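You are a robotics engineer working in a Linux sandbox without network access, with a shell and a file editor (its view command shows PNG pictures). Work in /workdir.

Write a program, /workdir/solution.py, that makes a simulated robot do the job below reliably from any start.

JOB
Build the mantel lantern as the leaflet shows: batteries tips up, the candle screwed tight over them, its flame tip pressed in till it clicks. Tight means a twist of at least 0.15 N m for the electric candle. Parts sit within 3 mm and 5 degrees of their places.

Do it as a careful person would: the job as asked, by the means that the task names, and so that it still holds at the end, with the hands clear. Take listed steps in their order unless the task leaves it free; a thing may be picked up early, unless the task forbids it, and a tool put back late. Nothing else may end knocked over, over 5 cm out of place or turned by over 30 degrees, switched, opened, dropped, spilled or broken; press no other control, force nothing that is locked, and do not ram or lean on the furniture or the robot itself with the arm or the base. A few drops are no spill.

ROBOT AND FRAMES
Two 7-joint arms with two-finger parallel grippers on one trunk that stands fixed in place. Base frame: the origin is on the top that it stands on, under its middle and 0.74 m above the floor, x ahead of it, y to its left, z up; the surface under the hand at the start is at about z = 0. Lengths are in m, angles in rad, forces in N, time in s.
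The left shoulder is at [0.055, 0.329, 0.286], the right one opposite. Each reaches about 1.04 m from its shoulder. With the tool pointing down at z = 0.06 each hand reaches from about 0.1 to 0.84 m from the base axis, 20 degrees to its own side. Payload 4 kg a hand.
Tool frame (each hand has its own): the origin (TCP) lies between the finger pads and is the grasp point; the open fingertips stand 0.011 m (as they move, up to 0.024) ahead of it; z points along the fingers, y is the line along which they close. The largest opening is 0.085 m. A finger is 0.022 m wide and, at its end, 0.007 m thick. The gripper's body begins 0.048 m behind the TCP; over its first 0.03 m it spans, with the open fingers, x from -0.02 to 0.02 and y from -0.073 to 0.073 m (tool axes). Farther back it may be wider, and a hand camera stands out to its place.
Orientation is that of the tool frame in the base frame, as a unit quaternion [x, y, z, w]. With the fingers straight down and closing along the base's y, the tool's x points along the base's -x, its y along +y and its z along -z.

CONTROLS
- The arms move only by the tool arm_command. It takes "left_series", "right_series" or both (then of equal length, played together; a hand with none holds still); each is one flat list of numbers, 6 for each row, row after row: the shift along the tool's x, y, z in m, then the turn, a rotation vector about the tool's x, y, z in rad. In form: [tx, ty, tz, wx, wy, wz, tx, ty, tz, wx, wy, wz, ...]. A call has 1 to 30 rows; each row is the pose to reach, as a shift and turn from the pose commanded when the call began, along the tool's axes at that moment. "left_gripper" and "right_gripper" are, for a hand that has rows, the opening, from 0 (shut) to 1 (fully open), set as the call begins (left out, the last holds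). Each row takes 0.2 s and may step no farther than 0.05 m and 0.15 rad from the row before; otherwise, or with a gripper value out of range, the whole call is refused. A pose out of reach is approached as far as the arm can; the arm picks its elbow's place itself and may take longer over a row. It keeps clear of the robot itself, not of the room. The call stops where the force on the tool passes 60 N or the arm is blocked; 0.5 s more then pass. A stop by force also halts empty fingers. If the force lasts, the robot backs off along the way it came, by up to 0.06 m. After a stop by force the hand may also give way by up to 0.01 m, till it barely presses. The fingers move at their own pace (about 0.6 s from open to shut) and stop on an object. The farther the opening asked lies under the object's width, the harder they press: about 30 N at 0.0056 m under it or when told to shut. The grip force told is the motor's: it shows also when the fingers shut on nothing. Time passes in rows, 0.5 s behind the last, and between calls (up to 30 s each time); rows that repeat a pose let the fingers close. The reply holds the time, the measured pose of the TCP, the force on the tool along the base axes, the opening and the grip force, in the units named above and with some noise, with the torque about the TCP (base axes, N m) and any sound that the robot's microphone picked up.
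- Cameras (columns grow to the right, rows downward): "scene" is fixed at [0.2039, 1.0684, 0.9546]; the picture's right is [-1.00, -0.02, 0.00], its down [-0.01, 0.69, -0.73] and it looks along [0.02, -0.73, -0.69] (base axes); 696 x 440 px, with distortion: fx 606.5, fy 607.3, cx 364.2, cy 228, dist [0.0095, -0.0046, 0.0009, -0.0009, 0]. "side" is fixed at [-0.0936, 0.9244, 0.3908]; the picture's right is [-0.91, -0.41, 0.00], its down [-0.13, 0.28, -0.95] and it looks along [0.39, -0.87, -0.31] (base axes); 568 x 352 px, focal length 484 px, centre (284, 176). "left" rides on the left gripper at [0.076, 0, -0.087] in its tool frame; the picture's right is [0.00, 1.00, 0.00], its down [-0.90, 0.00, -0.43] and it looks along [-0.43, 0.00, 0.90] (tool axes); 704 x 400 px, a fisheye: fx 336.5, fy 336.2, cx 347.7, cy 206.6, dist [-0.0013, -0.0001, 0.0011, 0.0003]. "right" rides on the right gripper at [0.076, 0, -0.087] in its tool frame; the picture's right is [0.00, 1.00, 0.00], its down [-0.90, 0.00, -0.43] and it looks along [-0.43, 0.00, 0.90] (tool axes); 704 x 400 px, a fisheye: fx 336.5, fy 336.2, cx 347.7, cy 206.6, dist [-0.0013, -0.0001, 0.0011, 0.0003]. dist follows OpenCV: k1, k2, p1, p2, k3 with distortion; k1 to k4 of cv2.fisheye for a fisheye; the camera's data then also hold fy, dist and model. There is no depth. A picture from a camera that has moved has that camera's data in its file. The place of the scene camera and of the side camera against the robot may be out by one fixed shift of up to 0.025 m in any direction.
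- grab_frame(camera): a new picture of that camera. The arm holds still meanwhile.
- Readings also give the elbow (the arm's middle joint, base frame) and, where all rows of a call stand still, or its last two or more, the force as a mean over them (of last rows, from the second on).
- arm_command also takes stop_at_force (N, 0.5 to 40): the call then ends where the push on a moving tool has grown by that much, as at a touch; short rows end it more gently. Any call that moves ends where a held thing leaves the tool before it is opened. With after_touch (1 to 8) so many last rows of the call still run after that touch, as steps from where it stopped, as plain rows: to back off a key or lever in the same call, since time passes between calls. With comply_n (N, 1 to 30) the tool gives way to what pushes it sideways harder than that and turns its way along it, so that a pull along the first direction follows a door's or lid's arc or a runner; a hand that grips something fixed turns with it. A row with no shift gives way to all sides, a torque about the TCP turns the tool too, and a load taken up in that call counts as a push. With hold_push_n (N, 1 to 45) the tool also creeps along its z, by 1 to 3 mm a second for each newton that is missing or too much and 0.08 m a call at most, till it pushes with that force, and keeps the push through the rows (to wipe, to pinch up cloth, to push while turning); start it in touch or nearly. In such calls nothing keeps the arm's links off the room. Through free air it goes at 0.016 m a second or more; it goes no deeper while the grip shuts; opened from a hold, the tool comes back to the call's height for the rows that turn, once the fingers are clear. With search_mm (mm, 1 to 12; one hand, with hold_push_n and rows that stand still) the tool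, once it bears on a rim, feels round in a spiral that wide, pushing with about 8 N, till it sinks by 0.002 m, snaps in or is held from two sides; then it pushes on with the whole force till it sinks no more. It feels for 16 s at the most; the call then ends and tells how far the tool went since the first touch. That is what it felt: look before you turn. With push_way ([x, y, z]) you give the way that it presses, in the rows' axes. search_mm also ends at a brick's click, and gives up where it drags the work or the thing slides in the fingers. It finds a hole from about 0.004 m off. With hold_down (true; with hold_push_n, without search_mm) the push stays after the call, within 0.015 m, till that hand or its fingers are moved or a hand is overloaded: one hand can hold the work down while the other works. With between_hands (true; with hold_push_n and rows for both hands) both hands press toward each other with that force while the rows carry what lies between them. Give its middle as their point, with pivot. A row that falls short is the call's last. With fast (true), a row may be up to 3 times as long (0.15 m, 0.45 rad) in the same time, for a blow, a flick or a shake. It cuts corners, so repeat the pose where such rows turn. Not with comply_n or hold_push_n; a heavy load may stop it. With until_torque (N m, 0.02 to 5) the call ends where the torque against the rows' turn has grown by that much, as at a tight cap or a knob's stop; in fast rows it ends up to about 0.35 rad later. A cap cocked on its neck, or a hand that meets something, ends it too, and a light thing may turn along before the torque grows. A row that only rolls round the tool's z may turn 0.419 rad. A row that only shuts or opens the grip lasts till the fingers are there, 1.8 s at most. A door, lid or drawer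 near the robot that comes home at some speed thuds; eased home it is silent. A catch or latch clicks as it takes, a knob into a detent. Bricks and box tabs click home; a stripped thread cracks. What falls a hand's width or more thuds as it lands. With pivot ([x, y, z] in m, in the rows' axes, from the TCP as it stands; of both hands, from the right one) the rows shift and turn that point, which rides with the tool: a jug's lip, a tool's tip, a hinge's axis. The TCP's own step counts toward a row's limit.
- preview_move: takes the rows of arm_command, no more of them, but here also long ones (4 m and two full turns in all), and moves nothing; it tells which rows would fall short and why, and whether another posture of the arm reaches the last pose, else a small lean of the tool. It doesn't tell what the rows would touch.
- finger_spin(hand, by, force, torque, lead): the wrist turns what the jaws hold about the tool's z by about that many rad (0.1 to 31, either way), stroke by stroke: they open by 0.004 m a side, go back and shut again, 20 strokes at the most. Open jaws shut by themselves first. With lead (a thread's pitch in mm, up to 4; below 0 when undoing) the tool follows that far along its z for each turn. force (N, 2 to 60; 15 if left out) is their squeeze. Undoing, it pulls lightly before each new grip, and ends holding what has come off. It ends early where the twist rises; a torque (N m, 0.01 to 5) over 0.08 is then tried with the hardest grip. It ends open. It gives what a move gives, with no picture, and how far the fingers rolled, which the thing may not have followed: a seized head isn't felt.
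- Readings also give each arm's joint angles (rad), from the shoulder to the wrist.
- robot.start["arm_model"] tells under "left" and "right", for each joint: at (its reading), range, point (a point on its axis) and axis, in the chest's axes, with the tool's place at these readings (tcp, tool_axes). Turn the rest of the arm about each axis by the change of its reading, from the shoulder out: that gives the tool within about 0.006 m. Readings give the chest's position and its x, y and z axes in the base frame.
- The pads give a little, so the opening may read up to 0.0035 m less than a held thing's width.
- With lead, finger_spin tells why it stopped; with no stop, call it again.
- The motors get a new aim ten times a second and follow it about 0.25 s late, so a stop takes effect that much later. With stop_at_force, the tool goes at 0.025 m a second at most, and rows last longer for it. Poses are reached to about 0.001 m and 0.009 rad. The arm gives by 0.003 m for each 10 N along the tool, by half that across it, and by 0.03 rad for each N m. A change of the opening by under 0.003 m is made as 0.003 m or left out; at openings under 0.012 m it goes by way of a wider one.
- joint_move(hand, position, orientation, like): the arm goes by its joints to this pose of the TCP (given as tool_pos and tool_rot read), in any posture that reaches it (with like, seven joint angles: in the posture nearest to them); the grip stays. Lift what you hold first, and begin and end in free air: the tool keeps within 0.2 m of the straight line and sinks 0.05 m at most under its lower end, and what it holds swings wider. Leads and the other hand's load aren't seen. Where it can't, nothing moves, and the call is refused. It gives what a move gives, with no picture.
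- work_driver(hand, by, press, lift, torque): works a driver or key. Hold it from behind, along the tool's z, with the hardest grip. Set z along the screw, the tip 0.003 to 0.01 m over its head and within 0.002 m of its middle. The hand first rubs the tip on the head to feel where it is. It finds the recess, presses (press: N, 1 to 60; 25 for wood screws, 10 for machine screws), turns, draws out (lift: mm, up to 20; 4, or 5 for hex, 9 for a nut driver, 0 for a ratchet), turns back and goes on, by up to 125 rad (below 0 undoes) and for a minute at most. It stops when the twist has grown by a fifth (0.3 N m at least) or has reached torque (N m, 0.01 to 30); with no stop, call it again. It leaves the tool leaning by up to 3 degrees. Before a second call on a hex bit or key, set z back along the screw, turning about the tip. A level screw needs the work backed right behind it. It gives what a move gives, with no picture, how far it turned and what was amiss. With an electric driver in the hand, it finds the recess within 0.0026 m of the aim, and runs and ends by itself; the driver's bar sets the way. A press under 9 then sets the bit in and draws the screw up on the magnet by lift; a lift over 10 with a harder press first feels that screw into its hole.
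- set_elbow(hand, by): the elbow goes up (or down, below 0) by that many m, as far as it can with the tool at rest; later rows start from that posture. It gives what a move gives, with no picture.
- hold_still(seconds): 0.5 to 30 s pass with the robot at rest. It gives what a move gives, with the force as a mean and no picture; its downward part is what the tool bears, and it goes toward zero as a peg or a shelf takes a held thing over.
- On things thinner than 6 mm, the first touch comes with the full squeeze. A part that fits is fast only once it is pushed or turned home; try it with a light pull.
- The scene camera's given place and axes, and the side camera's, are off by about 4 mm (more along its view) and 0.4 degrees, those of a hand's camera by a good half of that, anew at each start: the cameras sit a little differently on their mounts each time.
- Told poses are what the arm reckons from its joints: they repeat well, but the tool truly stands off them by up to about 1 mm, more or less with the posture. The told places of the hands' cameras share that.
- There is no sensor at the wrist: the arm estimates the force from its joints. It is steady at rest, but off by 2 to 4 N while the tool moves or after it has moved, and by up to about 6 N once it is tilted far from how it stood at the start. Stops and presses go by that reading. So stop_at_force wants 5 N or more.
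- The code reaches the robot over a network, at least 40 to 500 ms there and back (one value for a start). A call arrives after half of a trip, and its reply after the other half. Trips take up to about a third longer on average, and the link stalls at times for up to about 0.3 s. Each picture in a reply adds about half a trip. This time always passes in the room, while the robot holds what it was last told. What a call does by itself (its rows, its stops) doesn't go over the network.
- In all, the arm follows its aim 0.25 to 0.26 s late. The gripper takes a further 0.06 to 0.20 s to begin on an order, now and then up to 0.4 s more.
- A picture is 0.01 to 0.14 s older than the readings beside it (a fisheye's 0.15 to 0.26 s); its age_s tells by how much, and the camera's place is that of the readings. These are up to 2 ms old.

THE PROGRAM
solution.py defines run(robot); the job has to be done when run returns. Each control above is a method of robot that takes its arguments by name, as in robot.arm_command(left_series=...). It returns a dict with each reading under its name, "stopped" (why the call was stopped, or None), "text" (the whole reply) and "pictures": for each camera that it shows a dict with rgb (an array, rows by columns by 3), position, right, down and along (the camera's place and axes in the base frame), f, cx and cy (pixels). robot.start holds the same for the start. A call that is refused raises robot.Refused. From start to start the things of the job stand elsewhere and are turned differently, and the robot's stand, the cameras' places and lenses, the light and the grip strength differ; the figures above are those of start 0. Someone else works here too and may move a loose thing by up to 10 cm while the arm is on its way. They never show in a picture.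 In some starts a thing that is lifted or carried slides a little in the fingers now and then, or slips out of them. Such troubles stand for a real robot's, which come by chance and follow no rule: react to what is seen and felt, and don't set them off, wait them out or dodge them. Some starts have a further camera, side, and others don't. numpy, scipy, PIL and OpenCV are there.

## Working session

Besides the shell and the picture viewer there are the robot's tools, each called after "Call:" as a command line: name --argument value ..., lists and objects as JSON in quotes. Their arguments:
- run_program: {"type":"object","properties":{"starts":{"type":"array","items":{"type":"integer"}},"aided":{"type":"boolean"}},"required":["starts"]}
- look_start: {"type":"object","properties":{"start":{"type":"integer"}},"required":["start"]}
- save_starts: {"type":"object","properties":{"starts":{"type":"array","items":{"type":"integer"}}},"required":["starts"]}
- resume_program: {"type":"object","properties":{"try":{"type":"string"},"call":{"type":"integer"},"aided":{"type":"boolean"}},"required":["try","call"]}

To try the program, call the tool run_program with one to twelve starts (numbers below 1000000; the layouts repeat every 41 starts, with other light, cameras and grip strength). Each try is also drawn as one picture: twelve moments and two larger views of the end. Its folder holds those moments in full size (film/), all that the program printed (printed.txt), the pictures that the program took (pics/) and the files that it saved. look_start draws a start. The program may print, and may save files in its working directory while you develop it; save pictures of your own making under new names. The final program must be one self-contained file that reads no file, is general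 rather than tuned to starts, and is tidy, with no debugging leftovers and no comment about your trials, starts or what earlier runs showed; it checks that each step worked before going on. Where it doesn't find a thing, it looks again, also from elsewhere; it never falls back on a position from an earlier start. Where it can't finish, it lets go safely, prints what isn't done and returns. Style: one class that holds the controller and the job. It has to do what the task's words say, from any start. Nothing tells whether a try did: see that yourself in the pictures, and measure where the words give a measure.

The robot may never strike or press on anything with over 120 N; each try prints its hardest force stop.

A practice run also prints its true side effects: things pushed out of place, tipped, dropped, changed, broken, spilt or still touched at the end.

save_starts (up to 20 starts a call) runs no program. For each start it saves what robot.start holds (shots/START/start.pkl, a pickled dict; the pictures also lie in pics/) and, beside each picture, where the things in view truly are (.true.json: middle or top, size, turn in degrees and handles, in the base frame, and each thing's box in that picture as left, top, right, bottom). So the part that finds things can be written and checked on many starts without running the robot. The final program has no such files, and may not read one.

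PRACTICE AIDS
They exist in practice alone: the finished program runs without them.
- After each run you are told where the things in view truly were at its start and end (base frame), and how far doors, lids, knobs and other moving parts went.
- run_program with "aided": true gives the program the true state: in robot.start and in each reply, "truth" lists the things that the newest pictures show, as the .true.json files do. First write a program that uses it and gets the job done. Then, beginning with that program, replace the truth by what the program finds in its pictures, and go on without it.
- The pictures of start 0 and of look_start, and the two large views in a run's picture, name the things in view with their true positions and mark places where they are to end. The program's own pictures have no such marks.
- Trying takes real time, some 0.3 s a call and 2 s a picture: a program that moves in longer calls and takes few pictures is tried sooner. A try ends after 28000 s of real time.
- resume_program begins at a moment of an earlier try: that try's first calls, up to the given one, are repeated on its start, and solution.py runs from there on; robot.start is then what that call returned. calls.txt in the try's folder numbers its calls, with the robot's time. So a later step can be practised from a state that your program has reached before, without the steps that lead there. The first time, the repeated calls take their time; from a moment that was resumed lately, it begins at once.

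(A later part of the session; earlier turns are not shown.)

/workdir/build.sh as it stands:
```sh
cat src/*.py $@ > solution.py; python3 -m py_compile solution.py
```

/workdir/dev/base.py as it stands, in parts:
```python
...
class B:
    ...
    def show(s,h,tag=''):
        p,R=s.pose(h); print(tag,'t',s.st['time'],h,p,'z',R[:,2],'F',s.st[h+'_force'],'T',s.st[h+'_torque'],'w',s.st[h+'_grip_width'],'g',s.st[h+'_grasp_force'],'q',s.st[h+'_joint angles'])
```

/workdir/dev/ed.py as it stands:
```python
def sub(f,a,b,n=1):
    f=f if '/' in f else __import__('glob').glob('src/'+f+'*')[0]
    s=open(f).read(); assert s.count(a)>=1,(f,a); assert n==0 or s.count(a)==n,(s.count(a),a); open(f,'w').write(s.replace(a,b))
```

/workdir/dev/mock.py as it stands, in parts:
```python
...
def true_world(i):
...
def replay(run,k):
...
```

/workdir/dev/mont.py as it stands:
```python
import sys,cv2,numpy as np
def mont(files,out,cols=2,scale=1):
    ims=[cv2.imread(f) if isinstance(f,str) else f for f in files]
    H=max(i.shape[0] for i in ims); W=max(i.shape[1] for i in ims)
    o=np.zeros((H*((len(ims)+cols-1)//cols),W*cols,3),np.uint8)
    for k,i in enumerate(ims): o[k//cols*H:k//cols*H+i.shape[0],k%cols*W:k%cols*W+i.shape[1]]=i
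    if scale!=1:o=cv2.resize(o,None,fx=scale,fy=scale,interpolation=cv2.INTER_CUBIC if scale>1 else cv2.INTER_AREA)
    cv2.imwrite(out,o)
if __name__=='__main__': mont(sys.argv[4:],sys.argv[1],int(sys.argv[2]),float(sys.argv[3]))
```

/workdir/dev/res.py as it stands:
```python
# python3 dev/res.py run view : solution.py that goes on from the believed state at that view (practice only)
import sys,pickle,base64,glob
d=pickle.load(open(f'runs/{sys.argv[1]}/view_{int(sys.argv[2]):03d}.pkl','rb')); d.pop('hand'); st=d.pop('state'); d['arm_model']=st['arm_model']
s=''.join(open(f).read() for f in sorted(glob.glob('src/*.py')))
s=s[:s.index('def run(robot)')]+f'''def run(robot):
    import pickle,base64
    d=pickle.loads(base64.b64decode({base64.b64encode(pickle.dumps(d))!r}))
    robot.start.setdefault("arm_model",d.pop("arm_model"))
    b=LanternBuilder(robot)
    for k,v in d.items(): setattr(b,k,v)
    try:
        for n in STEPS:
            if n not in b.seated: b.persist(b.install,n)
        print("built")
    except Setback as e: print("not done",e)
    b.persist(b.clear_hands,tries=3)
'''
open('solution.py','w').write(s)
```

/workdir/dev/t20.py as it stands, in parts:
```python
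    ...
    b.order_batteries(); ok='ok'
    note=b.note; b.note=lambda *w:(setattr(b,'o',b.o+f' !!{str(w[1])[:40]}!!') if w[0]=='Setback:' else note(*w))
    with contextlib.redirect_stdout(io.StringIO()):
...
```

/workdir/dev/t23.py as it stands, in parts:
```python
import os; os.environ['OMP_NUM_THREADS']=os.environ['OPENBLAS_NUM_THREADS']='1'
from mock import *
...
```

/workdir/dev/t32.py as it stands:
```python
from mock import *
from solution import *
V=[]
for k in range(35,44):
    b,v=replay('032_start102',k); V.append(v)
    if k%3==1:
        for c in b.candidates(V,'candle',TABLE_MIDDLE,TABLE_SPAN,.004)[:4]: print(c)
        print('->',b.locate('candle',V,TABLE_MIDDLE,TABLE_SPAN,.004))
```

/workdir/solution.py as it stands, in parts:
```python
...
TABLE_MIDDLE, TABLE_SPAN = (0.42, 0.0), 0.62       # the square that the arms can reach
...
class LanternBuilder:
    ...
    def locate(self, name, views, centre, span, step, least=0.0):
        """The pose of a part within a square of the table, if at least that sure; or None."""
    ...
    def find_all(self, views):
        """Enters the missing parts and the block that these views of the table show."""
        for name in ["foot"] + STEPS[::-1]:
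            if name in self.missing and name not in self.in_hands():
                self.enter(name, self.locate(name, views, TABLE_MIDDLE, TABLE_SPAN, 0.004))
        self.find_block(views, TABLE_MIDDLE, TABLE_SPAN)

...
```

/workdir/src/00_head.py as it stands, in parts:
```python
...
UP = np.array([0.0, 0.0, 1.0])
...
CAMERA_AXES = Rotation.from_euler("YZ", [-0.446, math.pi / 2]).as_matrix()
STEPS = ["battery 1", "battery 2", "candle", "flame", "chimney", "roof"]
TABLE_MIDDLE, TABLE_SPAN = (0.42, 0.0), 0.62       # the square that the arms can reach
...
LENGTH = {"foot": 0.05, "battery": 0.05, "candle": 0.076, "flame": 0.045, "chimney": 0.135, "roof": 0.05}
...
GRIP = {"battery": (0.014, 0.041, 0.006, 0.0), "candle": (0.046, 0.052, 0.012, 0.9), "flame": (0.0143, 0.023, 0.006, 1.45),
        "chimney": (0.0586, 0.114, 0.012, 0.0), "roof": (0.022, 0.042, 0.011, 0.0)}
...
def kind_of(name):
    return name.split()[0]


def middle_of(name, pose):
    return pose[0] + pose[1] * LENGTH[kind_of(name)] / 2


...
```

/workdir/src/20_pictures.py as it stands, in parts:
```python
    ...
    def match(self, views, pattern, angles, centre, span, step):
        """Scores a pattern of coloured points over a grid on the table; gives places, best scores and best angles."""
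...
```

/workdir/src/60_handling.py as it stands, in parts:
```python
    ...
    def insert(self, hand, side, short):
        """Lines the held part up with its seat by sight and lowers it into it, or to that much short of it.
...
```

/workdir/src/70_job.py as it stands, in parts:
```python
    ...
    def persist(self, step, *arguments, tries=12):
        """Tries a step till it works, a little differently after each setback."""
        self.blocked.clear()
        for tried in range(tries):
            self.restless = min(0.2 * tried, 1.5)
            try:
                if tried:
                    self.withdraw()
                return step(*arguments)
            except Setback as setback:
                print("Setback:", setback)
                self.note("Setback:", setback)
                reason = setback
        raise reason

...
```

```bash
cd /workdir && python3 - <<'E'
import sys; sys.path.insert(0,'dev')
from ed import sub
sub('40','''        (width, height, past, best), lying = GRIP[kind_of(name)], abs(axis[2]) < 0.7
        if lying:
            leans = (35, 45, 55, 65, 75, 85, 105, 120, 135) if width > 0.03 else (74, 80, 86, 94, 103, 110)
        else:
            leans = (-15, 0, 15, 30, 45, 60, 75)[:6 if name == "roof" else 7] if axis[2] > 0 else (105, 112)
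        for lean in np.radians(leans):
            depth = min(past, (width / 2 - 0.0012 - 0.011 * abs(math.cos(lean))) / math.sin(lean)) if lying else past
''','''        (width, height, past, best), upright = GRIP[kind_of(name)], axis[2] > 0.7
        if upright:
            leans = (-15, 0, 15, 30, 45, 60, 75)[:6 if name == "roof" else 7]
        else:
            leans = (35, 45, 55, 65, 75, 85, 105, 120, 135) if width > 0.03 else (74, 80, 86, 94, 103, 110)
        if axis[2] < -0.7:                                    # upside down, it is taken by its foot end to be laid down
            height = LENGTH[kind_of(name)] - height
        for lean in np.radians(leans):
            depth = past if upright else min(past, (width / 2 - 0.0012 - 0.011 * abs(math.cos(lean))) / math.sin(lean))
''')
sub('40','''        """Grips that serve only to move a thin part that lies: with the pads' corners, or end to end."""''','''        """Grips that serve only to move a thin part that has fallen: with the pads' corners, or end to end."""''')
sub('40','''        if width > 0.03 or abs(axis[2]) > 0.7:
            return''','''        if width > 0.03 or axis[2] > 0.7:
            return''')
E
./build.sh; cat dev/t9.py; cat > dev/t33.py <<'E'
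# dry: candle / battery standing upright or upside down
import os; os.environ['OMP_NUM_THREADS']=os.environ['OPENBLAS_NUM_THREADS']='1'
import sys,io,contextlib; args=sys.argv[1:]; sys.argv=sys.argv[:1]
from t9 import *
for a in args:
    i,n,s=a.split(':'); i=int(i); s=int(s); n={'c':'candle','b':'battery 1'}[n]; b=true_world(i); t=time.time(); b.o=''; b.w={}; b.bores_known=True
    m=middle_of(n,b.parts[n])*[1,1,0]
    if i==20 and n=='candle': m=np.array([.079,-.037,0])
    b.parts[n]=(m+(s<0)*LENGTH[kind_of(n)]*UP,s*UP); ok='ok'
    note=b.note; b.note=lambda *w:(setattr(b,'o',b.o+f' !!{str(w[1])[:40]}!!') if w[0]=='Setback:' else note(*w))
    with contextlib.redirect_stdout(io.StringIO()):
        for k in STEPS[:STEPS.index(n)+1]:
            try: b.persist(b.install,k,tries=3)
            except Setback as e: ok='FAIL '+k; break
    print(a,ok,m.round(2),b.o[-230:],'t%.0f'%(time.time()-t),flush=True)
E
(python3 dev/t33.py 20:c:-1 20:c:1 1:c:-1 2:c:-1 3:c:-1 4:c:1 5:c:1 > /tmp/a.txt 2>&1 &) ; python3 dev/t33.py 1:b:-1 2:b:-1 3:b:-1 4:b:-1 5:b:-1 6:b:-1 7:b:-1 2>&1 | tail -n 12 | cut -c1-300; sleep 30; tail -n 12 /tmp/a.txt | cut -c1-300
```

```text
from mock import *
import solution
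from solution import *
# dry run with a blind mock: pictures and fits are replaced by the truth
class Dry(LanternBuilder):
    def look(s,h): return {'hand':h}
    def find_block(s,*a): pass
    def confirm(s,n,v): return s.parts[n]
    def measure(s,h,t=False): return s.seat_of(s.held[h][0])
    def inspect(s,h,n,l=0): return s.parts[n][0][2]
    def note(s,*a):
        if a[0]=='plan': s.o+=' %s:%s'%(a[1][:2],'-' if not np.isfinite(a[2]) else '%s%.0f/%.1f'%(a[3][0],np.degrees(np.arctan2(a[4][0],-a[4][2])),a[2]))
        if a[0]=='watcher': s.o+=' w%.0f'%a[3]
        if a[0]=='put down': s.o+=' PUT%.1f'%a[2]
    def shift_block(s,n): s.o+=' SHIFT'; super().shift_block(n)
    def opening(s,h): return max(s.state[h+'_grip_width'],s.w.get(h,0))
    def pick(s,h,load,*a): s.w={h:width_of(load)}; super().pick(h,load,*a)
    def let_go(s,h): s.w={}; super().let_go(h)
    def move(s,h,place=None,*a,**k):
        if k.get('stop_at_force')==40: place=place+.004*UP; r=super().move(h,place,*a,**k); r['heard']='snap'; return r
        return super().move(h,place,*a,**k)
solution.LanternBuilder=Dry
Mock.finger_spin=lambda s,**k:{'stopped':'rose to the torque','text':'','fingers rolled':1,'strokes':1}
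for a in sys.argv[1:]:
    b=true_world(int(a.strip('f'))); t=time.time(); b.o=''; b.w={}; b.bores_known=True
    if 'f' in a: p=b.parts['flame']; b.parts['flame']=p[0]+.045*p[1],-p[1]
    for n in STEPS:
        for k in range(2):
            try: b.install(n); break
            except Setback as e: b.o+=f' !!{e}!!'; b.withdraw(); b.restless=.3
        else: break
        b.restless=0
    print(a,b.o,'t%.0f'%(time.time()-t),flush=True)
1:b:-1 ok [0.67 0.11 0.  ]  ba:- ba:- ba:l135/7.4 PUT4.9 ba:l74/4.2 w2 t7
2:b:-1 ok [ 0.09 -0.02  0.  ]  ba:- ba:- ba:l135/7.6 PUT5.2 ba:l74/4.7 w2 t7
3:b:-1 ok [ 0.56 -0.09  0.  ]  ba:- ba:- ba:l135/7.2 PUT4.9 ba:l74/4.2 w2 t7
4:b:-1 ok [ 0.55 -0.03  0.  ]  ba:- ba:- ba:l135/7.5 PUT5.0 ba:l74/4.3 w2 t7
5:b:-1 ok [ 0.29 -0.16  0.  ]  ba:- ba:- ba:r135/7.1 PUT4.8 ba:r74/4.2 w2 t7
6:b:-1 ok [0.38 0.27 0.  ]  ba:- ba:- ba:l135/7.7 PUT5.4 ba:l74/4.4 w2 t6
7:b:-1 ok [ 0.1  -0.14  0.  ]  ba:- ba:- ba:r135/7.7 PUT5.0 ba:l74/4.4 w2 t7
20:c:-1 ok [ 0.08 -0.04  0.  ]  ba:l0/2.7 w4 ba:l0/2.3 w3 ca:- ca:- ca:l135/4.1 PUT1.7 ca:l55/1.1 w2 w4 t14
20:c:1 ok [ 0.08 -0.04  0.  ]  ba:l0/2.7 w4 ba:l0/2.3 w3 ca:r60/1.1 w5 w4 t10
1:c:-1 ok [0.64 0.22 0.  ]  ba:l86/6.3 w2 ba:l30/3.5 w2 ca:- ca:- ca:l135/3.5 PUT1.2 ca:l55/0.7 w2 w3 t13
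2:c:-1 ok [0.29 0.22 0.  ]  ba:r30/3.2 w2 ba:r45/4.2 w2 ca:- ca:- ca:l135/4.0 PUT1.7 ca:r55/1.3 w3 w3 t14
3:c:-1 ok [0.85 0.08 0.  ]  ba:r0/1.9 w3 ba:r0/1.9 w3 ca:- ca:- ca:l135/3.8 PUT1.4 ca:l55/0.7 w2 w3 t15
4:c:1 ok [0.57 0.28 0.  ]  ba:r0/1.9 w3 ba:r15/2.9 w2 ca:l45/0.8 w2 w4 t10
```

```bash
cd /workdir && python3 dev/res.py 032_start102 35; python3 -m py_compile solution.py
```

```text
(no output)
```

Call:
resume_program --try "032_start102" --call 149

```text
start 102: the program ran to its end; ended at 2275 s after 980 calls; force stops 0; side effects: none; picture: runs/035_start102/film.png
truly, at the start (base frame, m): lantern foot middle [0.308, -0.161, 0.025], turned -109.0 degrees; battery middle [0.344, -0.065, 0.025], turned 94.0 degrees; battery middle [0.143, -0.149, 0.025], turned -129.0 degrees; frosted glass chimney middle [0.294, -0.41, 0.068], turned 64.0 degrees; lantern roof middle [0.216, -0.3, 0.025], turned -25.0 degrees; electric candle middle [0.146, -0.042, 0.023], turned -2.0 degrees; flame tip middle [0.211, 0.24, 0.007], turned 156.0 degrees; leaflet middle [0.549, -0.195, 0.133], turned -85.0 degrees; parts block middle [0.24, 0.035, 0.009], turned -90.0 degrees
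truly, at the end (base frame, m): lantern foot middle [0.308, -0.161, 0.025], turned -109.0 degrees; battery middle [0.311, -0.153, 0.045], turned 86.0 degrees; battery middle [0.305, -0.17, 0.045], turned -85.0 degrees; frosted glass chimney middle [0.294, -0.41, 0.068], turned 64.0 degrees; lantern roof middle [0.216, -0.3, 0.025], turned -25.0 degrees; electric candle middle [0.079, -0.037, 0.038], turned 19.0 degrees; flame tip middle [0.211, 0.24, 0.007], turned 156.0 degrees; leaflet middle [0.549, -0.195, 0.133], turned -85.0 degrees
Setback: the candle is nowhere to be seen
Setback: the candle is not where it was
Setback: the candle is nowhere to be seen
Setback: the candle is not where it was
Setback: the candle is nowhere to be seen
Setback: the candle is not where it was
Setback: the candle is nowhere to be seen
Setback: the candle is nowhere to be seen
Setback: the candle is nowhere to be seen
Setback: the candle is not where it was
Setback: the candle is not where it was
Setback: the candle is nowhere to be seen
not done the candle is nowhere to be seen
```

```bash
cd /workdir && head -n 70 runs/035_start102/log.txt | cut -c1-170
```

```text
[257] view 1 right
[262] view 2 right
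[267] view 3 right
[267] refit candle [ 0.3228 -0.5679  0.0229 -0.8289  0.5594  0.    ] 0.2377 0.627
[267] refit candle [ 0.288  -0.5729  0.0229  0.9028  0.4301  0.    ] 0.3227 0.4207
[267] refit candle [ 0.2706 -0.5215  0.0229  0.9997  0.023   0.    ] 0.1921 0.7184
[267] refit candle [ 0.6688  0.2167 -0.      0.      0.      1.    ] 0.2479 0.5731
[267] refit candle [ 0.6678  0.217   0.076   0.      0.     -1.    ] 0.2288 0.2094
[267] block 0.7269 [0.24  0.034] 4.7124
[278] view 4 left
[283] view 5 left
[288] view 6 left
[288] refit candle [ 0.3282 -0.5653  0.0229 -0.8446  0.5354  0.    ] 0.3453 0.5848
[288] refit candle [ 0.2881 -0.5731  0.0229  0.9025  0.4306  0.    ] 0.3224 0.4207
[288] refit candle [ 0.27   -0.5215  0.0229  0.9999 -0.0115  0.    ] 0.2641 0.6886
[288] block 0.8385 [0.238 0.038] 4.7124
[294] view 7 right
[299] view 8 right
[304] view 9 right
[304] refit candle [ 0.2318 -0.5336  0.0229 -0.0114  0.9999  0.    ] 0.1849 0.676
[304] refit candle [ 0.2972 -0.5275  0.0229 -0.8591  0.5119  0.    ] 0.1915 0.6841
[304] refit candle [ 0.3161 -0.4795  0.0229 -0.994   0.1096  0.    ] 0.182 0.6379
[304] refit candle [ 0.2407 -0.471   0.0229  0.9926 -0.1217  0.    ] 0.1815 0.6379
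[304] block 0.8385 [0.238 0.038] 4.7124
[312] view 10 left
[317] view 11 left
[322] view 12 left
[322] refit candle [ 0.2456 -0.5283  0.0229 -0.5186  0.855   0.    ] 0.1715 0.6774
[322] refit candle [ 0.2718 -0.5042  0.0229 -0.7009  0.7133  0.    ] 0.1802 0.6681
[322] refit candle [ 0.2875 -0.5249  0.0229 -0.9433  0.332   0.    ] 0.1351 0.7015
[322] refit candle [ 0.2161 -0.4994  0.0229  0.9417 -0.3364  0.    ] 0.1279 0.6664
[322] block 0.8385 [0.238 0.038] 4.7124
[333] view 13 right
[338] view 14 right
[342] view 15 right
[342] refit candle [ 0.23   -0.5442  0.0229 -0.1904  0.9817  0.    ] 0.1873 0.6157
[342] refit candle [ 0.1727 -0.5019  0.0229  0.7476 -0.6641  0.    ] 0.2205 0.6831
[342] refit candle [ 0.2572 -0.515   0.0229 -0.5256  0.8507  0.    ] 0.1919 0.6623
[342] block 0.8277 [0.24  0.038] 4.7124
[352] view 16 left
[357] view 17 left
[362] view 18 left
[362] refit candle [ 0.2071 -0.5476  0.0229  0.1872  0.9823  0.    ] 0.1954 0.7883
[362] refit candle [ 0.2136 -0.5702  0.0229 -0.8725  0.4887  0.    ] 0.2496 0.7538
[362] refit candle [ 0.1611 -0.5669  0.0229  0.1504  0.9886  0.    ] 0.2235 0.6818
[362] block 0.8277 [0.24  0.038] 4.7124
[372] view 19 right
[376] view 20 right
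[382] view 21 right
[382] refit candle [ 0.2458 -0.533   0.0229 -0.8304  0.5572  0.    ] 0.108 0.6886
[382] refit candle [ 0.2775 -0.5286  0.0229 -0.9967  0.0813  0.    ] 0.1183 0.6023
[382] refit candle [ 0.2016 -0.5296  0.0229  0.9969  0.0783  0.    ] 0.126 0.5365
[382] refit candle [ 0.2282 -0.5193  0.0229 -0.796  -0.6053  0.    ] 0.1563 0.5616
[382] refit candle [ 0.1604 -0.5601  0.0229  0.9003  0.4352  0.    ] 0.18 0.5731
[382] block 0.738 [0.242 0.036] 4.6775
[390] view 22 left
[395] view 23 left
[400] view 24 left
[400] refit candle [ 0.1668  0.439   0.0229  1.     -0.0031  0.    ] 0.2858 0.7503
[400] refit candle [ 0.2425  0.4392  0.0229 -1.      0.0016  0.    ] 0.274 0.7573
[400] refit candle [0.2942 0.3958 0.0229 0.2782 0.9605 0.    ] 0.2007 0.6617
[400] refit candle [0.3196 0.4008 0.0229 0.5507 0.8347 0.    ] 0.2209 0.6676
[400] refit candle [ 0.3641  0.4637  0.0229 -0.5739 -0.8189  0.    ] 0.2381 0.6695
[400] block 0.7246 [0.24  0.034] 4.7124
[408] view 25 right
[413] view 26 right
[418] view 27 right
[418] refit candle [ 0.3812  0.4289  0.0229 -0.9854  0.1705  0.    ] 0.2274 0.732
[418] refit candle [ 0.3061  0.4394  0.0229  0.9999 -0.0126  0.    ] 0.2367 0.7729
[418] refit candle [ 0.4462  0.4375  0.0229 -1.      0.0069  0.    ] 0.278 0.771
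```

```bash
cd /workdir && cat > dev/t34.py <<'E'
import glob,re,collections,numpy as np
S=collections.defaultdict(list)
for f in sorted(glob.glob('runs/02[6-9]_*/log.txt')+glob.glob('runs/03[0-2]_*/log.txt')):
    best={}
    for l in open(f):
        if 'block' in l: break
        m=re.match(r'\[\d+\] refit (\w+(?: \d)?) \[(.*)\] (\S+) (\S+)',l)
        if m:
            s,k=float(m[3]),float(m[4])
            if s*k>np.prod(best.get(m[1],(0,0))): best[m[1]]=(s,k)
    for n,v in best.items(): S[n.split()[0]].append(v)
for n,v in S.items():
    v=np.array(v); print(n,len(v),'strength',np.sort(v[:,0])[:5],'like',np.sort(v[:,1])[:5],'prod',np.sort(v.prod(1))[:6].round(2),np.median(v.prod(1)).round(2))
E
python3 dev/t34.py; grep -n "survey_views" dev/*.py | cut -c1-100
```

```text
foot 37 strength [0.6595 0.6713 0.6715 0.6805 0.6809] like [0.8532 0.8654 0.8795 0.8801 0.8985] prod [0.58 0.6  0.61 0.62 0.63 0.63] 0.67
roof 37 strength [0.6869 0.6934 0.7028 0.7038 0.7059] like [0.8212 0.8558 0.8617 0.8643 0.8784] prod [0.58 0.61 0.61 0.62 0.62 0.63] 0.68
chimney 37 strength [0.5083 0.5087 0.5103 0.5135 0.5142] like [0.8079 0.8436 0.8472 0.8504 0.8711] prod [0.43 0.45 0.46 0.46 0.46 0.47] 0.53
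flame 37 strength [0.569  0.6231 0.6291 0.6303 0.641 ] like [0.5977 0.6623 0.748  0.7785 0.7802] prod [0.43 0.44 0.46 0.5  0.51 0.52] 0.64
candle 37 strength [0.6478 0.6744 0.6823 0.6874 0.6899] like [0.7698 0.797  0.7986 0.802  0.8332] prod [0.53 0.55 0.55 0.57 0.58 0.59] 0.67
battery 74 strength [0.6843 0.6929 0.6932 0.6971 0.6987] like [0.5563 0.5987 0.6513 0.7386 0.7542] prod [0.43 0.47 0.51 0.53 0.55 0.57] 0.68
dev/cands.py:15:    b,V=survey_views(i); b.note=lambda *a:None
dev/mock.py:64:def survey_views(i):
dev/t3.py:4:b,V=survey_views(int(sys.argv[1])); b.room={}
dev/t4.py:6:    b,V=survey_views(i); b.room={}; T=truth(i); t=time.time()
dev/t5.py:10:    b,V=survey_views(i); b.room={}; T=truth(i)
dev/t5.py:14:b,V=survey_views(0)
dev/t6.py:6:    b,V=survey_views(i); b.room={}; back=b.find_leaflet(V)
```

```bash
cd /workdir && python3 - <<'E'
import sys; sys.path.insert(0,'dev')
from ed import sub
sub('30','''    def locate(self, name, views, centre, span, step, least=0.0):''','''    def locate(self, name, views, centre, span, step, least):''')
sub('30','''        for score, base, axis in found[:4]:''','''        for score, base, axis in found:''')
sub('30','''            if score > max(0.4, 0.8 * found[0][0]) and nearest:''','''            if score > max(0.4, 0.8 * found[0][0] if results else 0) and nearest:''')
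sub('50','''    def find_all(self, views):
        """Enters the missing parts and the block that these views of the table show."""''','''    def find_all(self, views, least=0.33):
        """Enters the block, and the missing parts that these views of the table show at least that surely."""''')
sub('50','''TABLE_MIDDLE, TABLE_SPAN, 0.004))''','''TABLE_MIDDLE, TABLE_SPAN, 0.004, least))''')
sub('50','''        for x, y in stations:''','''        for tried, (x, y) in enumerate(stations):''')
sub('50','''            self.find_all(views)
            if name in self.missing and name != "foot"''','''            self.find_all(views, 0.33 - 0.015 * tried)
            if name in self.missing and name != "foot"''')
E
./build.sh; sed -i 's/TABLE_SPAN,.004))/TABLE_SPAN,.004,.33))/' dev/t32.py; python3 dev/t32.py | grep -e '->' ; python3 dev/res.py 032_start102 35; python3 -m py_compile solution.py
```

```text
-> (array([ 0.0788, -0.0368,  0.076 ]), array([ 0.,  0., -1.]))
-> (array([ 0.0781, -0.0358,  0.076 ]), array([ 0.,  0., -1.]))
-> (array([ 0.0781, -0.0358,  0.076 ]), array([ 0.,  0., -1.]))
```

Call:
resume_program --try "032_start102" --call 149

```text
start 102: the program ran to its end; ended at 945 s after 338 calls; force stops 0; side effects: none; picture: runs/036_start102/film.png
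truly, at the start (base frame, m): lantern foot middle [0.308, -0.161, 0.025], turned -109.0 degrees; battery middle [0.344, -0.065, 0.025], turned 94.0 degrees; battery middle [0.143, -0.149, 0.025], turned -129.0 degrees; frosted glass chimney middle [0.294, -0.41, 0.068], turned 64.0 degrees; lantern roof middle [0.216, -0.3, 0.025], turned -25.0 degrees; electric candle middle [0.146, -0.042, 0.023], turned -2.0 degrees; flame tip middle [0.211, 0.24, 0.007], turned 156.0 degrees; leaflet middle [0.549, -0.195, 0.133], turned -85.0 degrees; parts block middle [0.24, 0.035, 0.009], turned -90.0 degrees
truly, at the end (base frame, m): lantern foot middle [0.308, -0.161, 0.025], turned -114.0 degrees; battery middle [0.312, -0.154, 0.045], turned 81.0 degrees; battery middle [0.304, -0.169, 0.045], turned -90.0 degrees; frosted glass chimney middle [0.398, -0.603, 0.03], turned 81.0 degrees; lantern roof middle [0.216, -0.3, 0.025], turned -25.0 degrees; electric candle middle [0.308, -0.161, 0.058], turned 0.0 degrees; flame tip middle [0.308, -0.161, 0.107], turned -88.0 degrees; parts block middle [0.24, 0.035, 0.009], turned -90.0 degrees; leaflet middle [0.575, -0.19, 0.133], turned -78.0 degrees
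Setback: the candle is not where it was
Setback: the candle is not where it was
Setback: the candle is not where it was
Setback: the candle is not where it was
Setback: the candle is not where it was
Setback: the chimney slipped out of the fingers
Setback: the chimney is not where it was
Setback: the chimney is not where it was
Setback: the chimney is not where it was
Setback: the chimney is not where it was
Setback: the chimney is not where it was
Setback: the chimney is not where it was
Setback: the chimney is not where it was
Setback: the chimney is not where it was
Setback: the chimney is not where it was
Setback: the chimney is not where it was
Setback: the chimney is not where it was
not done the chimney is not where it was
```

```bash
cd /workdir && grep -v -e ' view ' -e register -e 'block 0' runs/036_start102/log.txt | cut -c1-150 | head -n 150
```

```text
[267] refit candle [ 0.2926 -0.5678  0.0229  0.7011  0.713   0.    ] 0.2161 0.5602
[267] refit candle [ 0.3244 -0.5836  0.0229 -0.6456  0.7636  0.    ] 0.2627 0.5364
[267] refit candle [ 0.3349 -0.599   0.0229  0.0034  1.      0.    ] 0.2392 0.4206
[267] refit candle [ 0.6688  0.2358 -0.      0.      0.      1.    ] 0.2407 0.5822
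[267] refit candle [ 0.6677  0.2375  0.076   0.      0.     -1.    ] 0.22 0.211
[267] refit candle [ 0.6687  0.1981 -0.      0.      0.      1.    ] 0.2601 0.5442
[267] refit candle [ 0.6674  0.1973  0.076   0.      0.     -1.    ] 0.2294 0.2012
[267] refit candle [ 0.6694  0.2657 -0.      0.      0.      1.    ] 0.2486 0.5806
[267] refit candle [ 0.6659  0.2665  0.076   0.      0.     -1.    ] 0.2278 0.206
[267] refit candle [ 0.0791 -0.0369  0.076   0.      0.     -1.    ] 0.65 0.7896
[267] plan candle inf left [0.866 0.    0.5  ] [-0.9135  0.4067  0.    ]
[267] plan candle inf left [0.866 0.    0.5  ] [-1.  0.  0.]
[267] plan candle 4.302 left [0.7071 0.     0.7071] [-0.9135  0.4067  0.    ]
[289] refit candle [ 0.078  -0.0377  0.076   0.      0.     -1.    ] 0.5244 0.6025
[291] Setback: the candle is not where it was
[310] refit candle [ 0.2773 -0.541   0.0229  0.9922  0.125   0.    ] 0.2637 0.5971
[310] refit candle [ 0.2357 -0.5361  0.0229  1.      0.0007  0.    ] 0.2535 0.2584
[310] refit candle [ 0.3501 -0.5408  0.0229 -0.8075 -0.5899  0.    ] 0.2759 0.4573
[310] refit candle [ 0.2884 -0.585   0.0229  0.8143  0.5805  0.    ] 0.237 0.4573
[310] refit candle [ 0.6667  0.2287 -0.      0.      0.      1.    ] 0.2524 0.5288
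[310] refit candle [ 0.6655  0.2285  0.076   0.      0.     -1.    ] 0.2283 0.2013
[310] refit candle [ 0.667   0.2559 -0.      0.      0.      1.    ] 0.2494 0.5183
[310] refit candle [ 0.6656  0.2547  0.076   0.      0.     -1.    ] 0.2275 0.1999
[310] refit candle [0.6806 0.1999 0.     0.     0.     1.    ] 0.2136 0.6422
[310] refit candle [ 0.079 -0.037  0.076  0.     0.    -1.   ] 0.6512 0.769
[310] plan candle inf left [0.866 0.    0.5  ] [-0.9135  0.4067  0.    ]
[310] plan candle inf left [0.866 0.    0.5  ] [-0.9781  0.2079  0.    ]
[310] plan candle 4.2221 left [0.7071 0.     0.7071] [-0.9135  0.4067  0.    ]
[326] refit candle [ 0.0778 -0.0373  0.076   0.      0.     -1.    ] 0.5454 0.6025
[328] Setback: the candle is not where it was
[356] refit candle [ 0.2997 -0.5858  0.0229 -0.0977  0.9952  0.    ] 0.3512 0.3426
[356] refit candle [ 0.2675 -0.5212  0.0229  0.9994  0.0351  0.    ] 0.1667 0.6791
[356] refit candle [ 0.2829 -0.5699  0.0229  0.9298  0.368   0.    ] 0.3193 0.4363
[356] refit candle [ 0.6708  0.2325 -0.      0.      0.      1.    ] 0.2347 0.5247
[356] refit candle [ 0.6678  0.2332  0.076   0.      0.     -1.    ] 0.225 0.197
[356] refit candle [ 0.6709  0.26   -0.      0.      0.      1.    ] 0.2571 0.5149
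[356] refit candle [ 0.6694  0.2592  0.076   0.      0.     -1.    ] 0.2264 0.1988
[356] refit candle [ 0.6785  0.2015 -0.      0.      0.      1.    ] 0.2092 0.5892
[356] refit candle [ 0.0789 -0.0368  0.076   0.      0.     -1.    ] 0.6483 0.8042
[356] plan candle inf left [0.866 0.    0.5  ] [-0.9135  0.4067  0.    ]
[356] plan candle inf left [0.866 0.    0.5  ] [-1.  0.  0.]
[356] plan candle 4.3159 left [0.7071 0.     0.7071] [-0.9135  0.4067  0.    ]
[371] refit candle [ 0.078  -0.0374  0.076   0.      0.     -1.    ] 0.5331 0.6025
[374] Setback: the candle is not where it was
[402] refit candle [ 0.3482 -0.5238  0.0229 -0.9994 -0.0347  0.    ] 0.2249 0.7177
[402] refit candle [ 0.3437 -0.5307  0.0229 -0.7287 -0.6849  0.    ] 0.2333 0.4925
[402] refit candle [ 0.2882 -0.5833  0.0229  0.7028  0.7114  0.    ] 0.2088 0.464
[402] refit candle [ 0.2365 -0.5358  0.0229  1.     -0.0073  0.    ] 0.2409 0.4899
[402] refit candle [ 0.6691  0.2333 -0.      0.      0.      1.    ] 0.2438 0.5319
[402] refit candle [ 0.6665  0.2326  0.076   0.      0.     -1.    ] 0.2231 0.2004
[402] refit candle [ 0.6694  0.2666 -0.      0.      0.      1.    ] 0.2424 0.5379
[402] refit candle [ 0.6684  0.2662  0.076   0.      0.     -1.    ] 0.2284 0.2033
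[402] refit candle [ 0.6689  0.2021 -0.      0.      0.      1.    ] 0.2576 0.5064
[402] refit candle [ 0.6681  0.2027  0.076   0.      0.     -1.    ] 0.2297 0.1978
[402] refit candle [ 0.0791 -0.0367  0.076   0.      0.     -1.    ] 0.6524 0.7968
[402] plan candle inf left [0.866 0.    0.5  ] [-0.9135  0.4067  0.    ]
[402] plan candle inf left [0.866 0.    0.5  ] [-0.9781  0.2079  0.    ]
[402] plan candle 4.2833 left [0.7071 0.     0.7071] [-0.9135  0.4067  0.    ]
[418] refit candle [ 0.0779 -0.0376  0.076   0.      0.     -1.    ] 0.5645 0.6025
[421] Setback: the candle is not where it was
[440] refit candle [ 0.2741 -0.5535  0.0229  0.9915  0.1301  0.    ] 0.1722 0.5352
[440] refit candle [ 0.2783 -0.5976  0.0229  0.9974  0.0724  0.    ] 0.243 0.4641
[440] refit candle [ 0.2507 -0.3666  0.0229  0.9998 -0.0174  0.    ] 0.1914 0.5188
[440] refit candle [ 0.6676  0.2346 -0.      0.      0.      1.    ] 0.2524 0.5372
[440] refit candle [ 0.6669  0.2344  0.076   0.      0.     -1.    ] 0.2308 0.2057
[440] refit candle [ 0.6681  0.206  -0.      0.      0.      1.    ] 0.2366 0.5258
[440] refit candle [ 0.6648  0.208   0.076   0.      0.     -1.    ] 0.2274 0.1973
[440] refit candle [ 0.6698  0.2635 -0.      0.      0.      1.    ] 0.2441 0.5508
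[440] refit candle [ 0.6672  0.2642  0.076   0.      0.     -1.    ] 0.2347 0.2024
[440] refit candle [ 0.0788 -0.0368  0.076   0.      0.     -1.    ] 0.6279 0.7915
[440] plan candle inf left [0.866 0.    0.5  ] [-0.9135  0.4067  0.    ]
[440] plan candle inf left [0.866 0.    0.5  ] [-0.9781  0.2079  0.    ]
[440] plan candle 4.4147 left [0.7071 0.     0.7071] [-0.9135  0.4067  0.    ]
[457] refit candle [ 0.0779 -0.0375  0.076   0.      0.     -1.    ] 0.5482 0.6025
[460] Setback: the candle is not where it was
[480] refit candle [ 0.2611 -0.5181  0.0229  0.8202 -0.5721  0.    ] 0.2052 0.6078
[480] refit candle [ 0.3233 -0.5602  0.0229 -0.8193  0.5733  0.    ] 0.1664 0.5429
[480] refit candle [ 0.345  -0.5375  0.0229 -0.8218 -0.5698  0.    ] 0.2731 0.4072
[480] refit candle [ 0.284  -0.5843  0.0229  0.7403  0.6723  0.    ] 0.221 0.4948
[480] refit candle [ 0.3218 -0.6185  0.0229 -0.5939  0.8045  0.    ] 0.2543 0.2557
[480] refit candle [ 0.671   0.2084 -0.      0.      0.      1.    ] 0.2435 0.5229
[480] refit candle [ 0.6709  0.2093  0.076   0.      0.     -1.    ] 0.2287 0.2041
[480] refit candle [ 0.6712  0.2404 -0.      0.      0.      1.    ] 0.2489 0.5404
[480] refit candle [ 0.6706  0.2407  0.076   0.      0.     -1.    ] 0.2248 0.2057
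[480] refit candle [ 0.672   0.2702 -0.      0.      0.      1.    ] 0.2512 0.5264
[480] refit candle [ 0.6719  0.2703  0.076   0.      0.     -1.    ] 0.2325 0.2011
[480] refit candle [ 0.079  -0.0367  0.076   0.      0.     -1.    ] 0.6525 0.7939
[480] plan candle inf left [0.866 0.    0.5  ] [-0.9135  0.4067  0.    ]
[480] plan candle inf left [0.866 0.    0.5  ] [-0.9781  0.2079  0.    ]
[480] plan candle 4.4674 left [0.7071 0.     0.7071] [-0.9781  0.2079  0.    ]
[495] refit candle [ 0.0778 -0.0375  0.076   0.      0.     -1.    ] 0.5617 0.6516
[497] refit candle [ 0.078  -0.0376  0.076   0.      0.     -1.    ] 0.4694 0.5901
[502] grasp [-0.0008  0.0005 -0.    ]
[504] put down candle 1.7324 [0.4031 0.1331 0.0229] [0.7071 0.7071 0.    ]
[519] lower candle 0.0189 [0.4035 0.1331 0.027 ] stopped in row 9 (left hand): the force on the tool changed by as much as was asked; the commanded po
[522] plan candle 1.3898 left [ 0.8192  0.     -0.5736] [-0.1106  0.1106 -0.9877]
[532] refit candle [0.398  0.1332 0.0228 0.7095 0.7048 0.    ] 0.7176 0.8775
[535] refit candle [0.3978 0.1328 0.0228 0.7077 0.7065 0.    ] 0.6828 0.8391
[539] grasp [ 0.0004  0.0001 -0.0005]
[560] watcher right [-0.2115  0.1221  0.2283] 2.69 0.1023 0.9903 0.0503
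[562] measure candle [-0.0001  0.0001  0.0014] [ 0.824   0.0007 -0.5666] 0.6292 0.5874 [ 0.3065 -0.1648  0.    ] 0.6312
[569] lower candle 0.0535 [ 0.3066 -0.1643  0.0538] None [-0.4  0.   3.7]
[572] refit foot [ 0.3078 -0.1628 -0.      0.      0.      1.    ] 0.6469 0.6827
[572] measure candle [ 0.     -0.      0.0004] [ 0.8239  0.0012 -0.5667] 0.7459 0.7456 [ 0.308  -0.1628  0.    ] 0.6488
[579] refit foot [ 0.3079 -0.1627 -0.      0.      0.      1.    ] 0.6447 0.6505
[579] measure candle [-0.0002 -0.0002 -0.0001] [ 0.8251  0.0023 -0.565 ] 0.7499 0.7503 [ 0.3078 -0.1626  0.    ] 0.6427
[586] lower candle 0.0425 [ 0.3085 -0.1631  0.0426] None [-1.4  0.5  4.3]
[588] lower candle 0.021 [ 0.3076 -0.1628  0.0233] None [-4.3  1.6  8.6]
[593] inspect candle [ 0.0003  0.0004 -0.0008] [-0.0119 -0.0035  0.9999] 0.7994 0.7994
[619] watcher right [ 0.1382 -0.2393  0.1643] 4.1028 0.1115 1.0 0.2269
[622] inspect candle [ 0.0001  0.0001 -0.0014] [-0.0039  0.      1.    ] 0.7283 0.7283
[684] !! finger_spin None the twist at the wrist rose to the torque asked for
[684] spin 12.462 6 [ 0.3082 -0.1618  0.0912] 0.295
[688] inspect candle [-0.     -0.0004 -0.0054] [-0.0033  0.0077  1.    ] 0.7296 0.7298
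[688] plan flame 3.7937 right [ 0.9976  0.     -0.0698] [ 0. -0. -1.]
[704] refit flame [0.2026 0.2205 0.0072 0.3951 0.9187 0.    ] 0.6886 0.9798
[706] refit flame [0.2028 0.2209 0.0072 0.3901 0.9208 0.    ] 0.6588 0.9657
[711] grasp [-0.0004  0.0007 -0.0016]
[734] watcher left [0.1621 0.0936 0.2006] 2.0807 0.1138 0.9903 0.0
[736] refit foot [ 0.3059 -0.1615 -0.      0.      0.      1.    ] 0.6911 0.6172
[736] measure flame [-0.0039 -0.0005  0.0007] [ 0.9952 -0.0009 -0.0977] 0.5002 0.7252 [ 0.3073 -0.161   0.02  ] 0.7769
[742] lower flame 0.1 [ 0.3072 -0.1606  0.0998] None [ 2.4 -0.4  0. ]
[744] refit foot [ 0.3059 -0.1614 -0.      0.      0.      1.    ] 0.6849 0.6121
[744] measure flame [-0.0012  0.0002 -0.0002] [ 0.9974  0.0071 -0.0715] 0.6839 0.6843 [ 0.3075 -0.1611  0.02  ] 0.735
[750] lower flame 0.089 [ 0.3072 -0.1607  0.0891] None [ 2.3 -1.8  1. ]
[755] refit foot [ 0.3059 -0.1614 -0.      0.      0.      1.    ] 0.6966 0.5297
[755] inspect flame [0.0004 0.     0.0008] [0.0019 0.0017 1.    ] 0.7335 0.7338
[774] watcher left [0.     0.2763 0.1934] 2.3836 0.135 1.0 0.0252
[777] inspect flame [0.0001 0.0001 0.0004] [ 0.0051 -0.0027  1.    ] 0.7235 0.723
[785] press 0.004 [0.0013 0.0009 0.0007] [-0.2, -1.2, 10.0] None
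[787] !! arm_command snap None
[787] press 0.007 [ 0.0005  0.0006 -0.0003] [-2.0, -2.6, 25.7] snap
[790] inspect flame [ 0.0001  0.0002 -0.0004] [ 0.0008 -0.0037  1.    ] 0.7273 0.7284
[790] plan chimney 0.8862 right [ 0.2588  0.     -0.9659] [-0.5    0.866  0.   ]
[803] refit chimney [ 0.2939 -0.4105 -0.0001  0.      0.      1.    ] 0.6725 0.6619
[807] refit chimney [ 0.2935 -0.4101 -0.0001  0.      0.      1.    ] 0.6049 0.7856
[811] grasp [-0.0001  0.0003 -0.0002]
[815] !! joint_move None stopped (right hand): the held thing left the tool; the commanded pose is now the measured one
[815] Setback: the chimney slipped out of the fingers
[842] refit chimney [ 0.463  -0.6146  0.0293 -0.9869  0.1614  0.    ] 0.7069 0.881
[842] plan chimney 2.7226 right [ 0.8192  0.     -0.5736] [ 0.0499  0.305  -0.9511]
[856] refit chimney [ 0.464  -0.6148  0.0293 -0.9873  0.1591  0.    ] 0.5909 0.4013
[856] refit chimney [ 0.3307 -0.5933  0.0293  0.9873 -0.1592  0.    ] 0.6572 0.881
[856] Setback: the chimney is not where it was
[856] plan chimney 2.5506 right [ 0.9063  0.     -0.4226] [-0. -0. -1.]
[866] refit chimney [ 0.3312 -0.593   0.0293  0.9875 -0.1578  0.    ] 0.5328 0.4013
[866] refit chimney [ 0.4643 -0.6143  0.0293 -0.9875  0.1579  0.    ] 0.5704 1.005
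[866] Setback: the chimney is not where it was
[866] plan chimney 2.9397 right [ 0.8192  0.     -0.5736] [ 0.0488  0.3051 -0.9511]
[877] refit chimney [ 0.464  -0.6147  0.0293 -0.9874  0.1582  0.    ] 0.5905 0.4013
```

View /workdir/runs/036_start102/film.png

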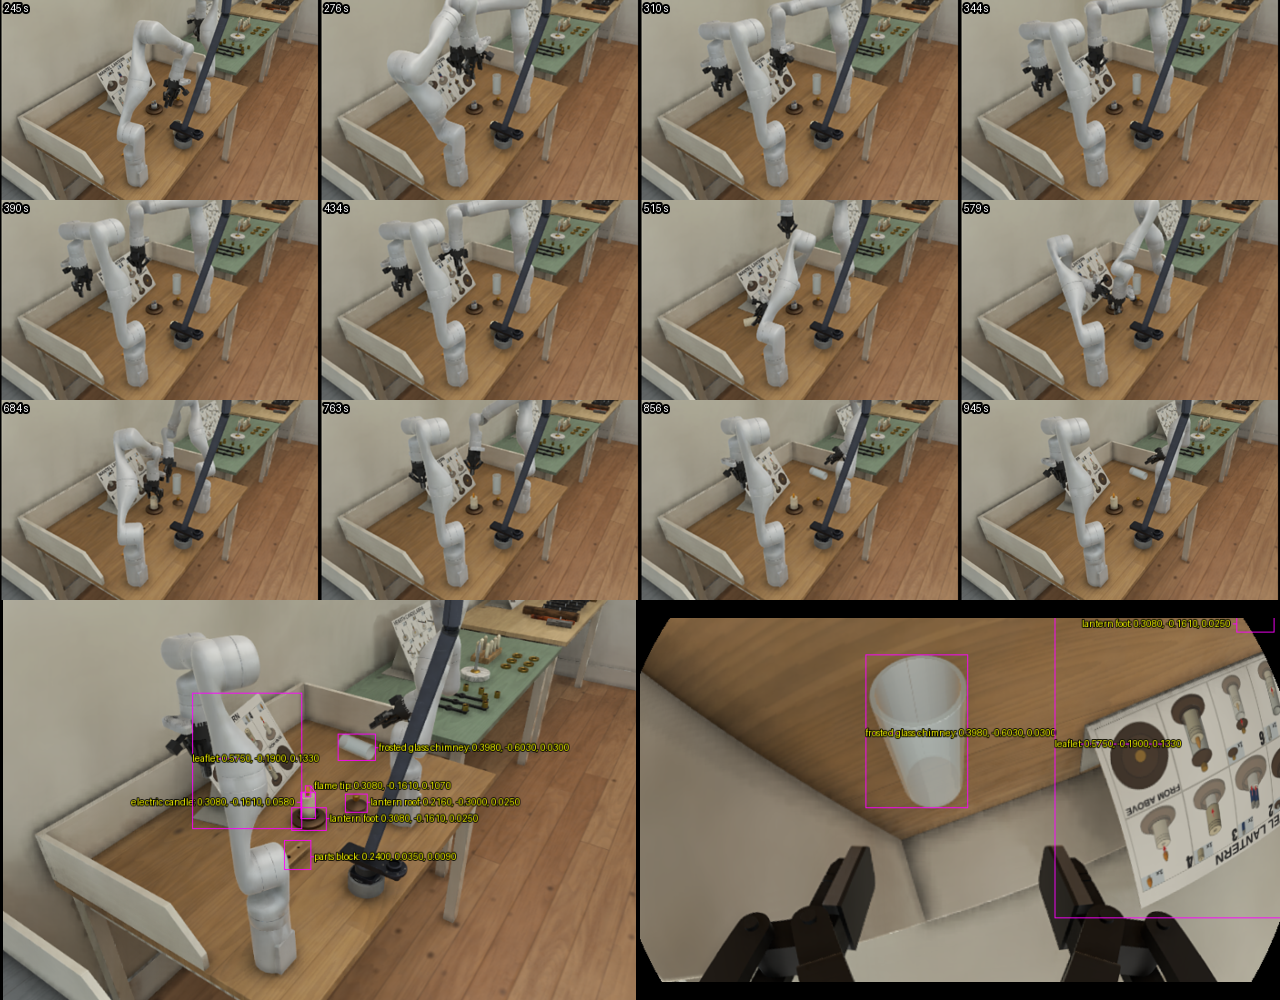

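```bash
cd /workdir && cat > dev/t35.py <<'E'
from mock import *
from solution import *
run=sys.argv[1]; n=len(glob.glob(f'runs/{run}/view_*.pkl'))
from mont import mont
ims=[]
for k in range(1,n+1):
    b,v=replay(run,k); m=(v['clear']&~v['plain']).mean()
    if m>.05 and v['eye'][2]>.25:
        im=np.clip(v['image'],0,255)[...,::-1].astype(np.uint8).copy()
        cs,_=cv2.findContours((v['clear']&~v['plain']).astype(np.uint8),cv2.RETR_LIST,cv2.CHAIN_APPROX_NONE); cv2.drawContours(im,cs,-1,(0,0,255),2)
        cv2.putText(im,'%d t%.0f'%(k,b.state['time']),(60,40),0,1.2,(0,255,255),2); ims.append(cv2.resize(im,(352,200),interpolation=cv2.INTER_AREA))
print(len(ims)); mont(ims[:24],'v/a.png',4,1)
E
python3 dev/t35.py 036_start102 | tail -n 3
```

```text
26
```

View /workdir/v/a.png

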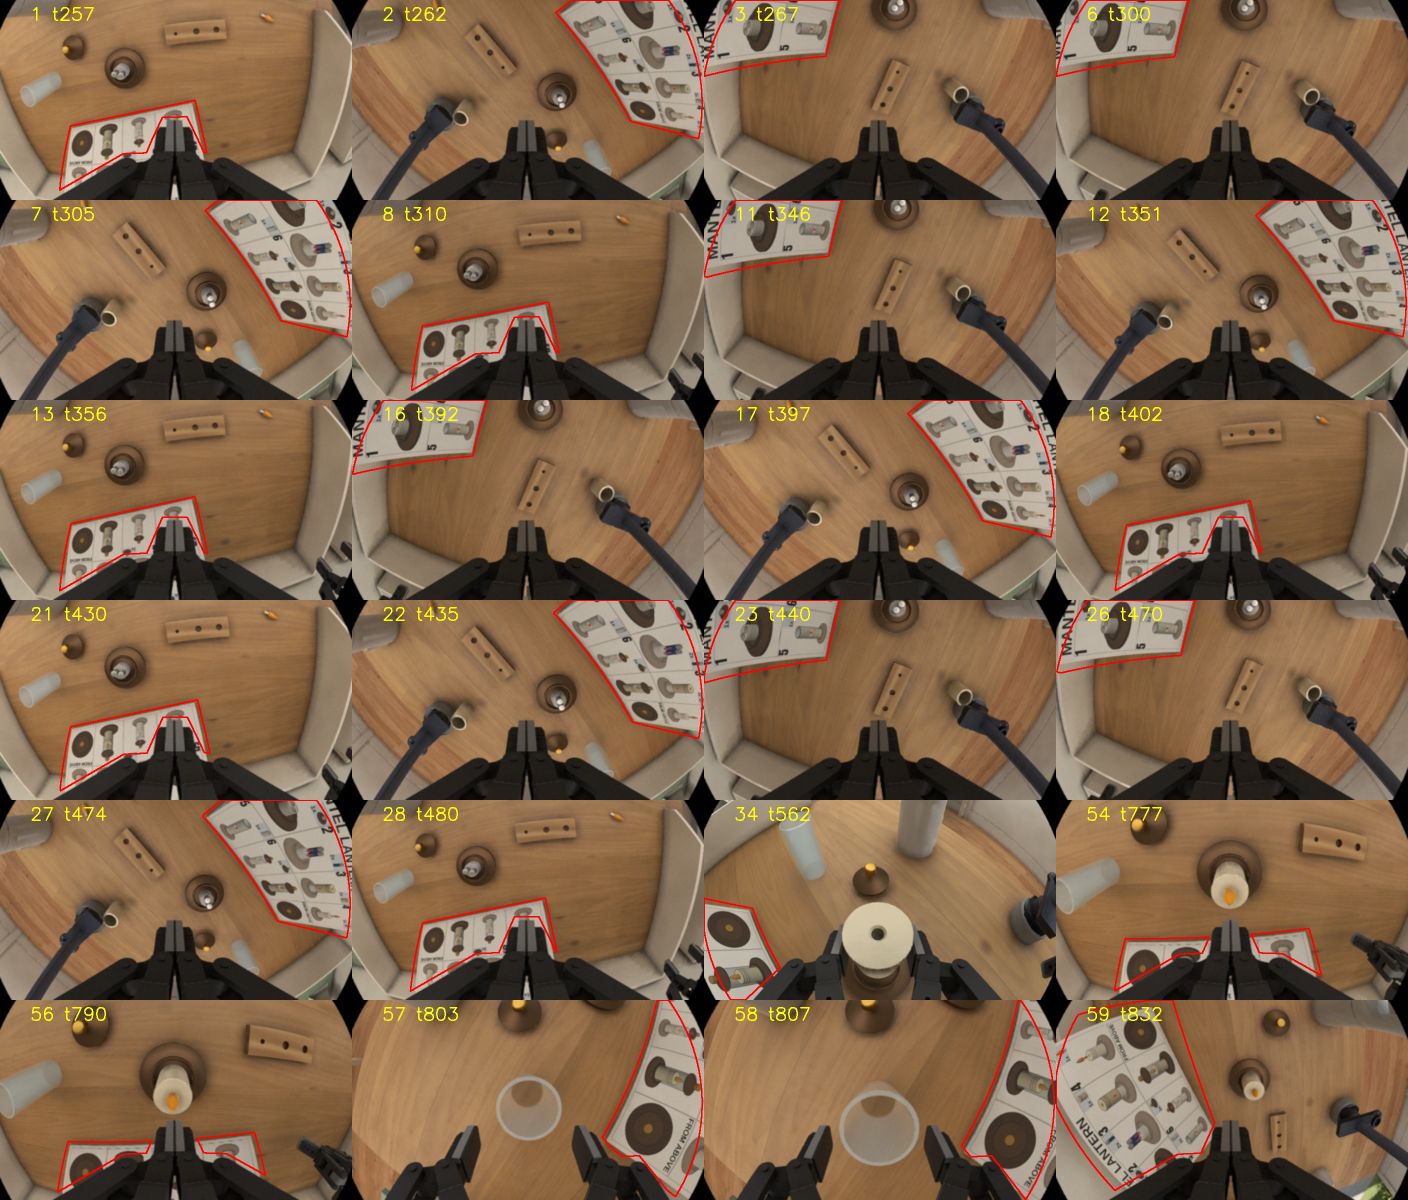

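```bash
cd /workdir && ls runs | wc -l; ls runs/032_start102 | grep -v view_ ; grep -h "slipped" runs/*/log.txt | sed 's/.*Setback: the //; s/ slipped.*//' | sort | uniq -c; grep -l -e "chimney slipped" -e "roof slipped" runs/*/log.txt; grep -c "" runs/*/printed.txt | wc -l
```

```text
147
calls.txt
film
film.png
log.txt
pics
printed.txt
solution.py
      5 battery 1
      5 battery 2
     10 candle
      8 chimney
      9 roof
runs/020_start4/log.txt
runs/022_start1/log.txt
runs/024_start15/log.txt
runs/024_start17/log.txt
runs/025_start20/log.txt
runs/025_start24/log.txt
runs/026_start64/log.txt
runs/026_start69/log.txt
runs/027_start46/log.txt
runs/028_start58/log.txt
runs/029_start82/log.txt
runs/029_start83/log.txt
runs/029_start87/log.txt
runs/032_start109/log.txt
runs/036_start102/log.txt
147
```

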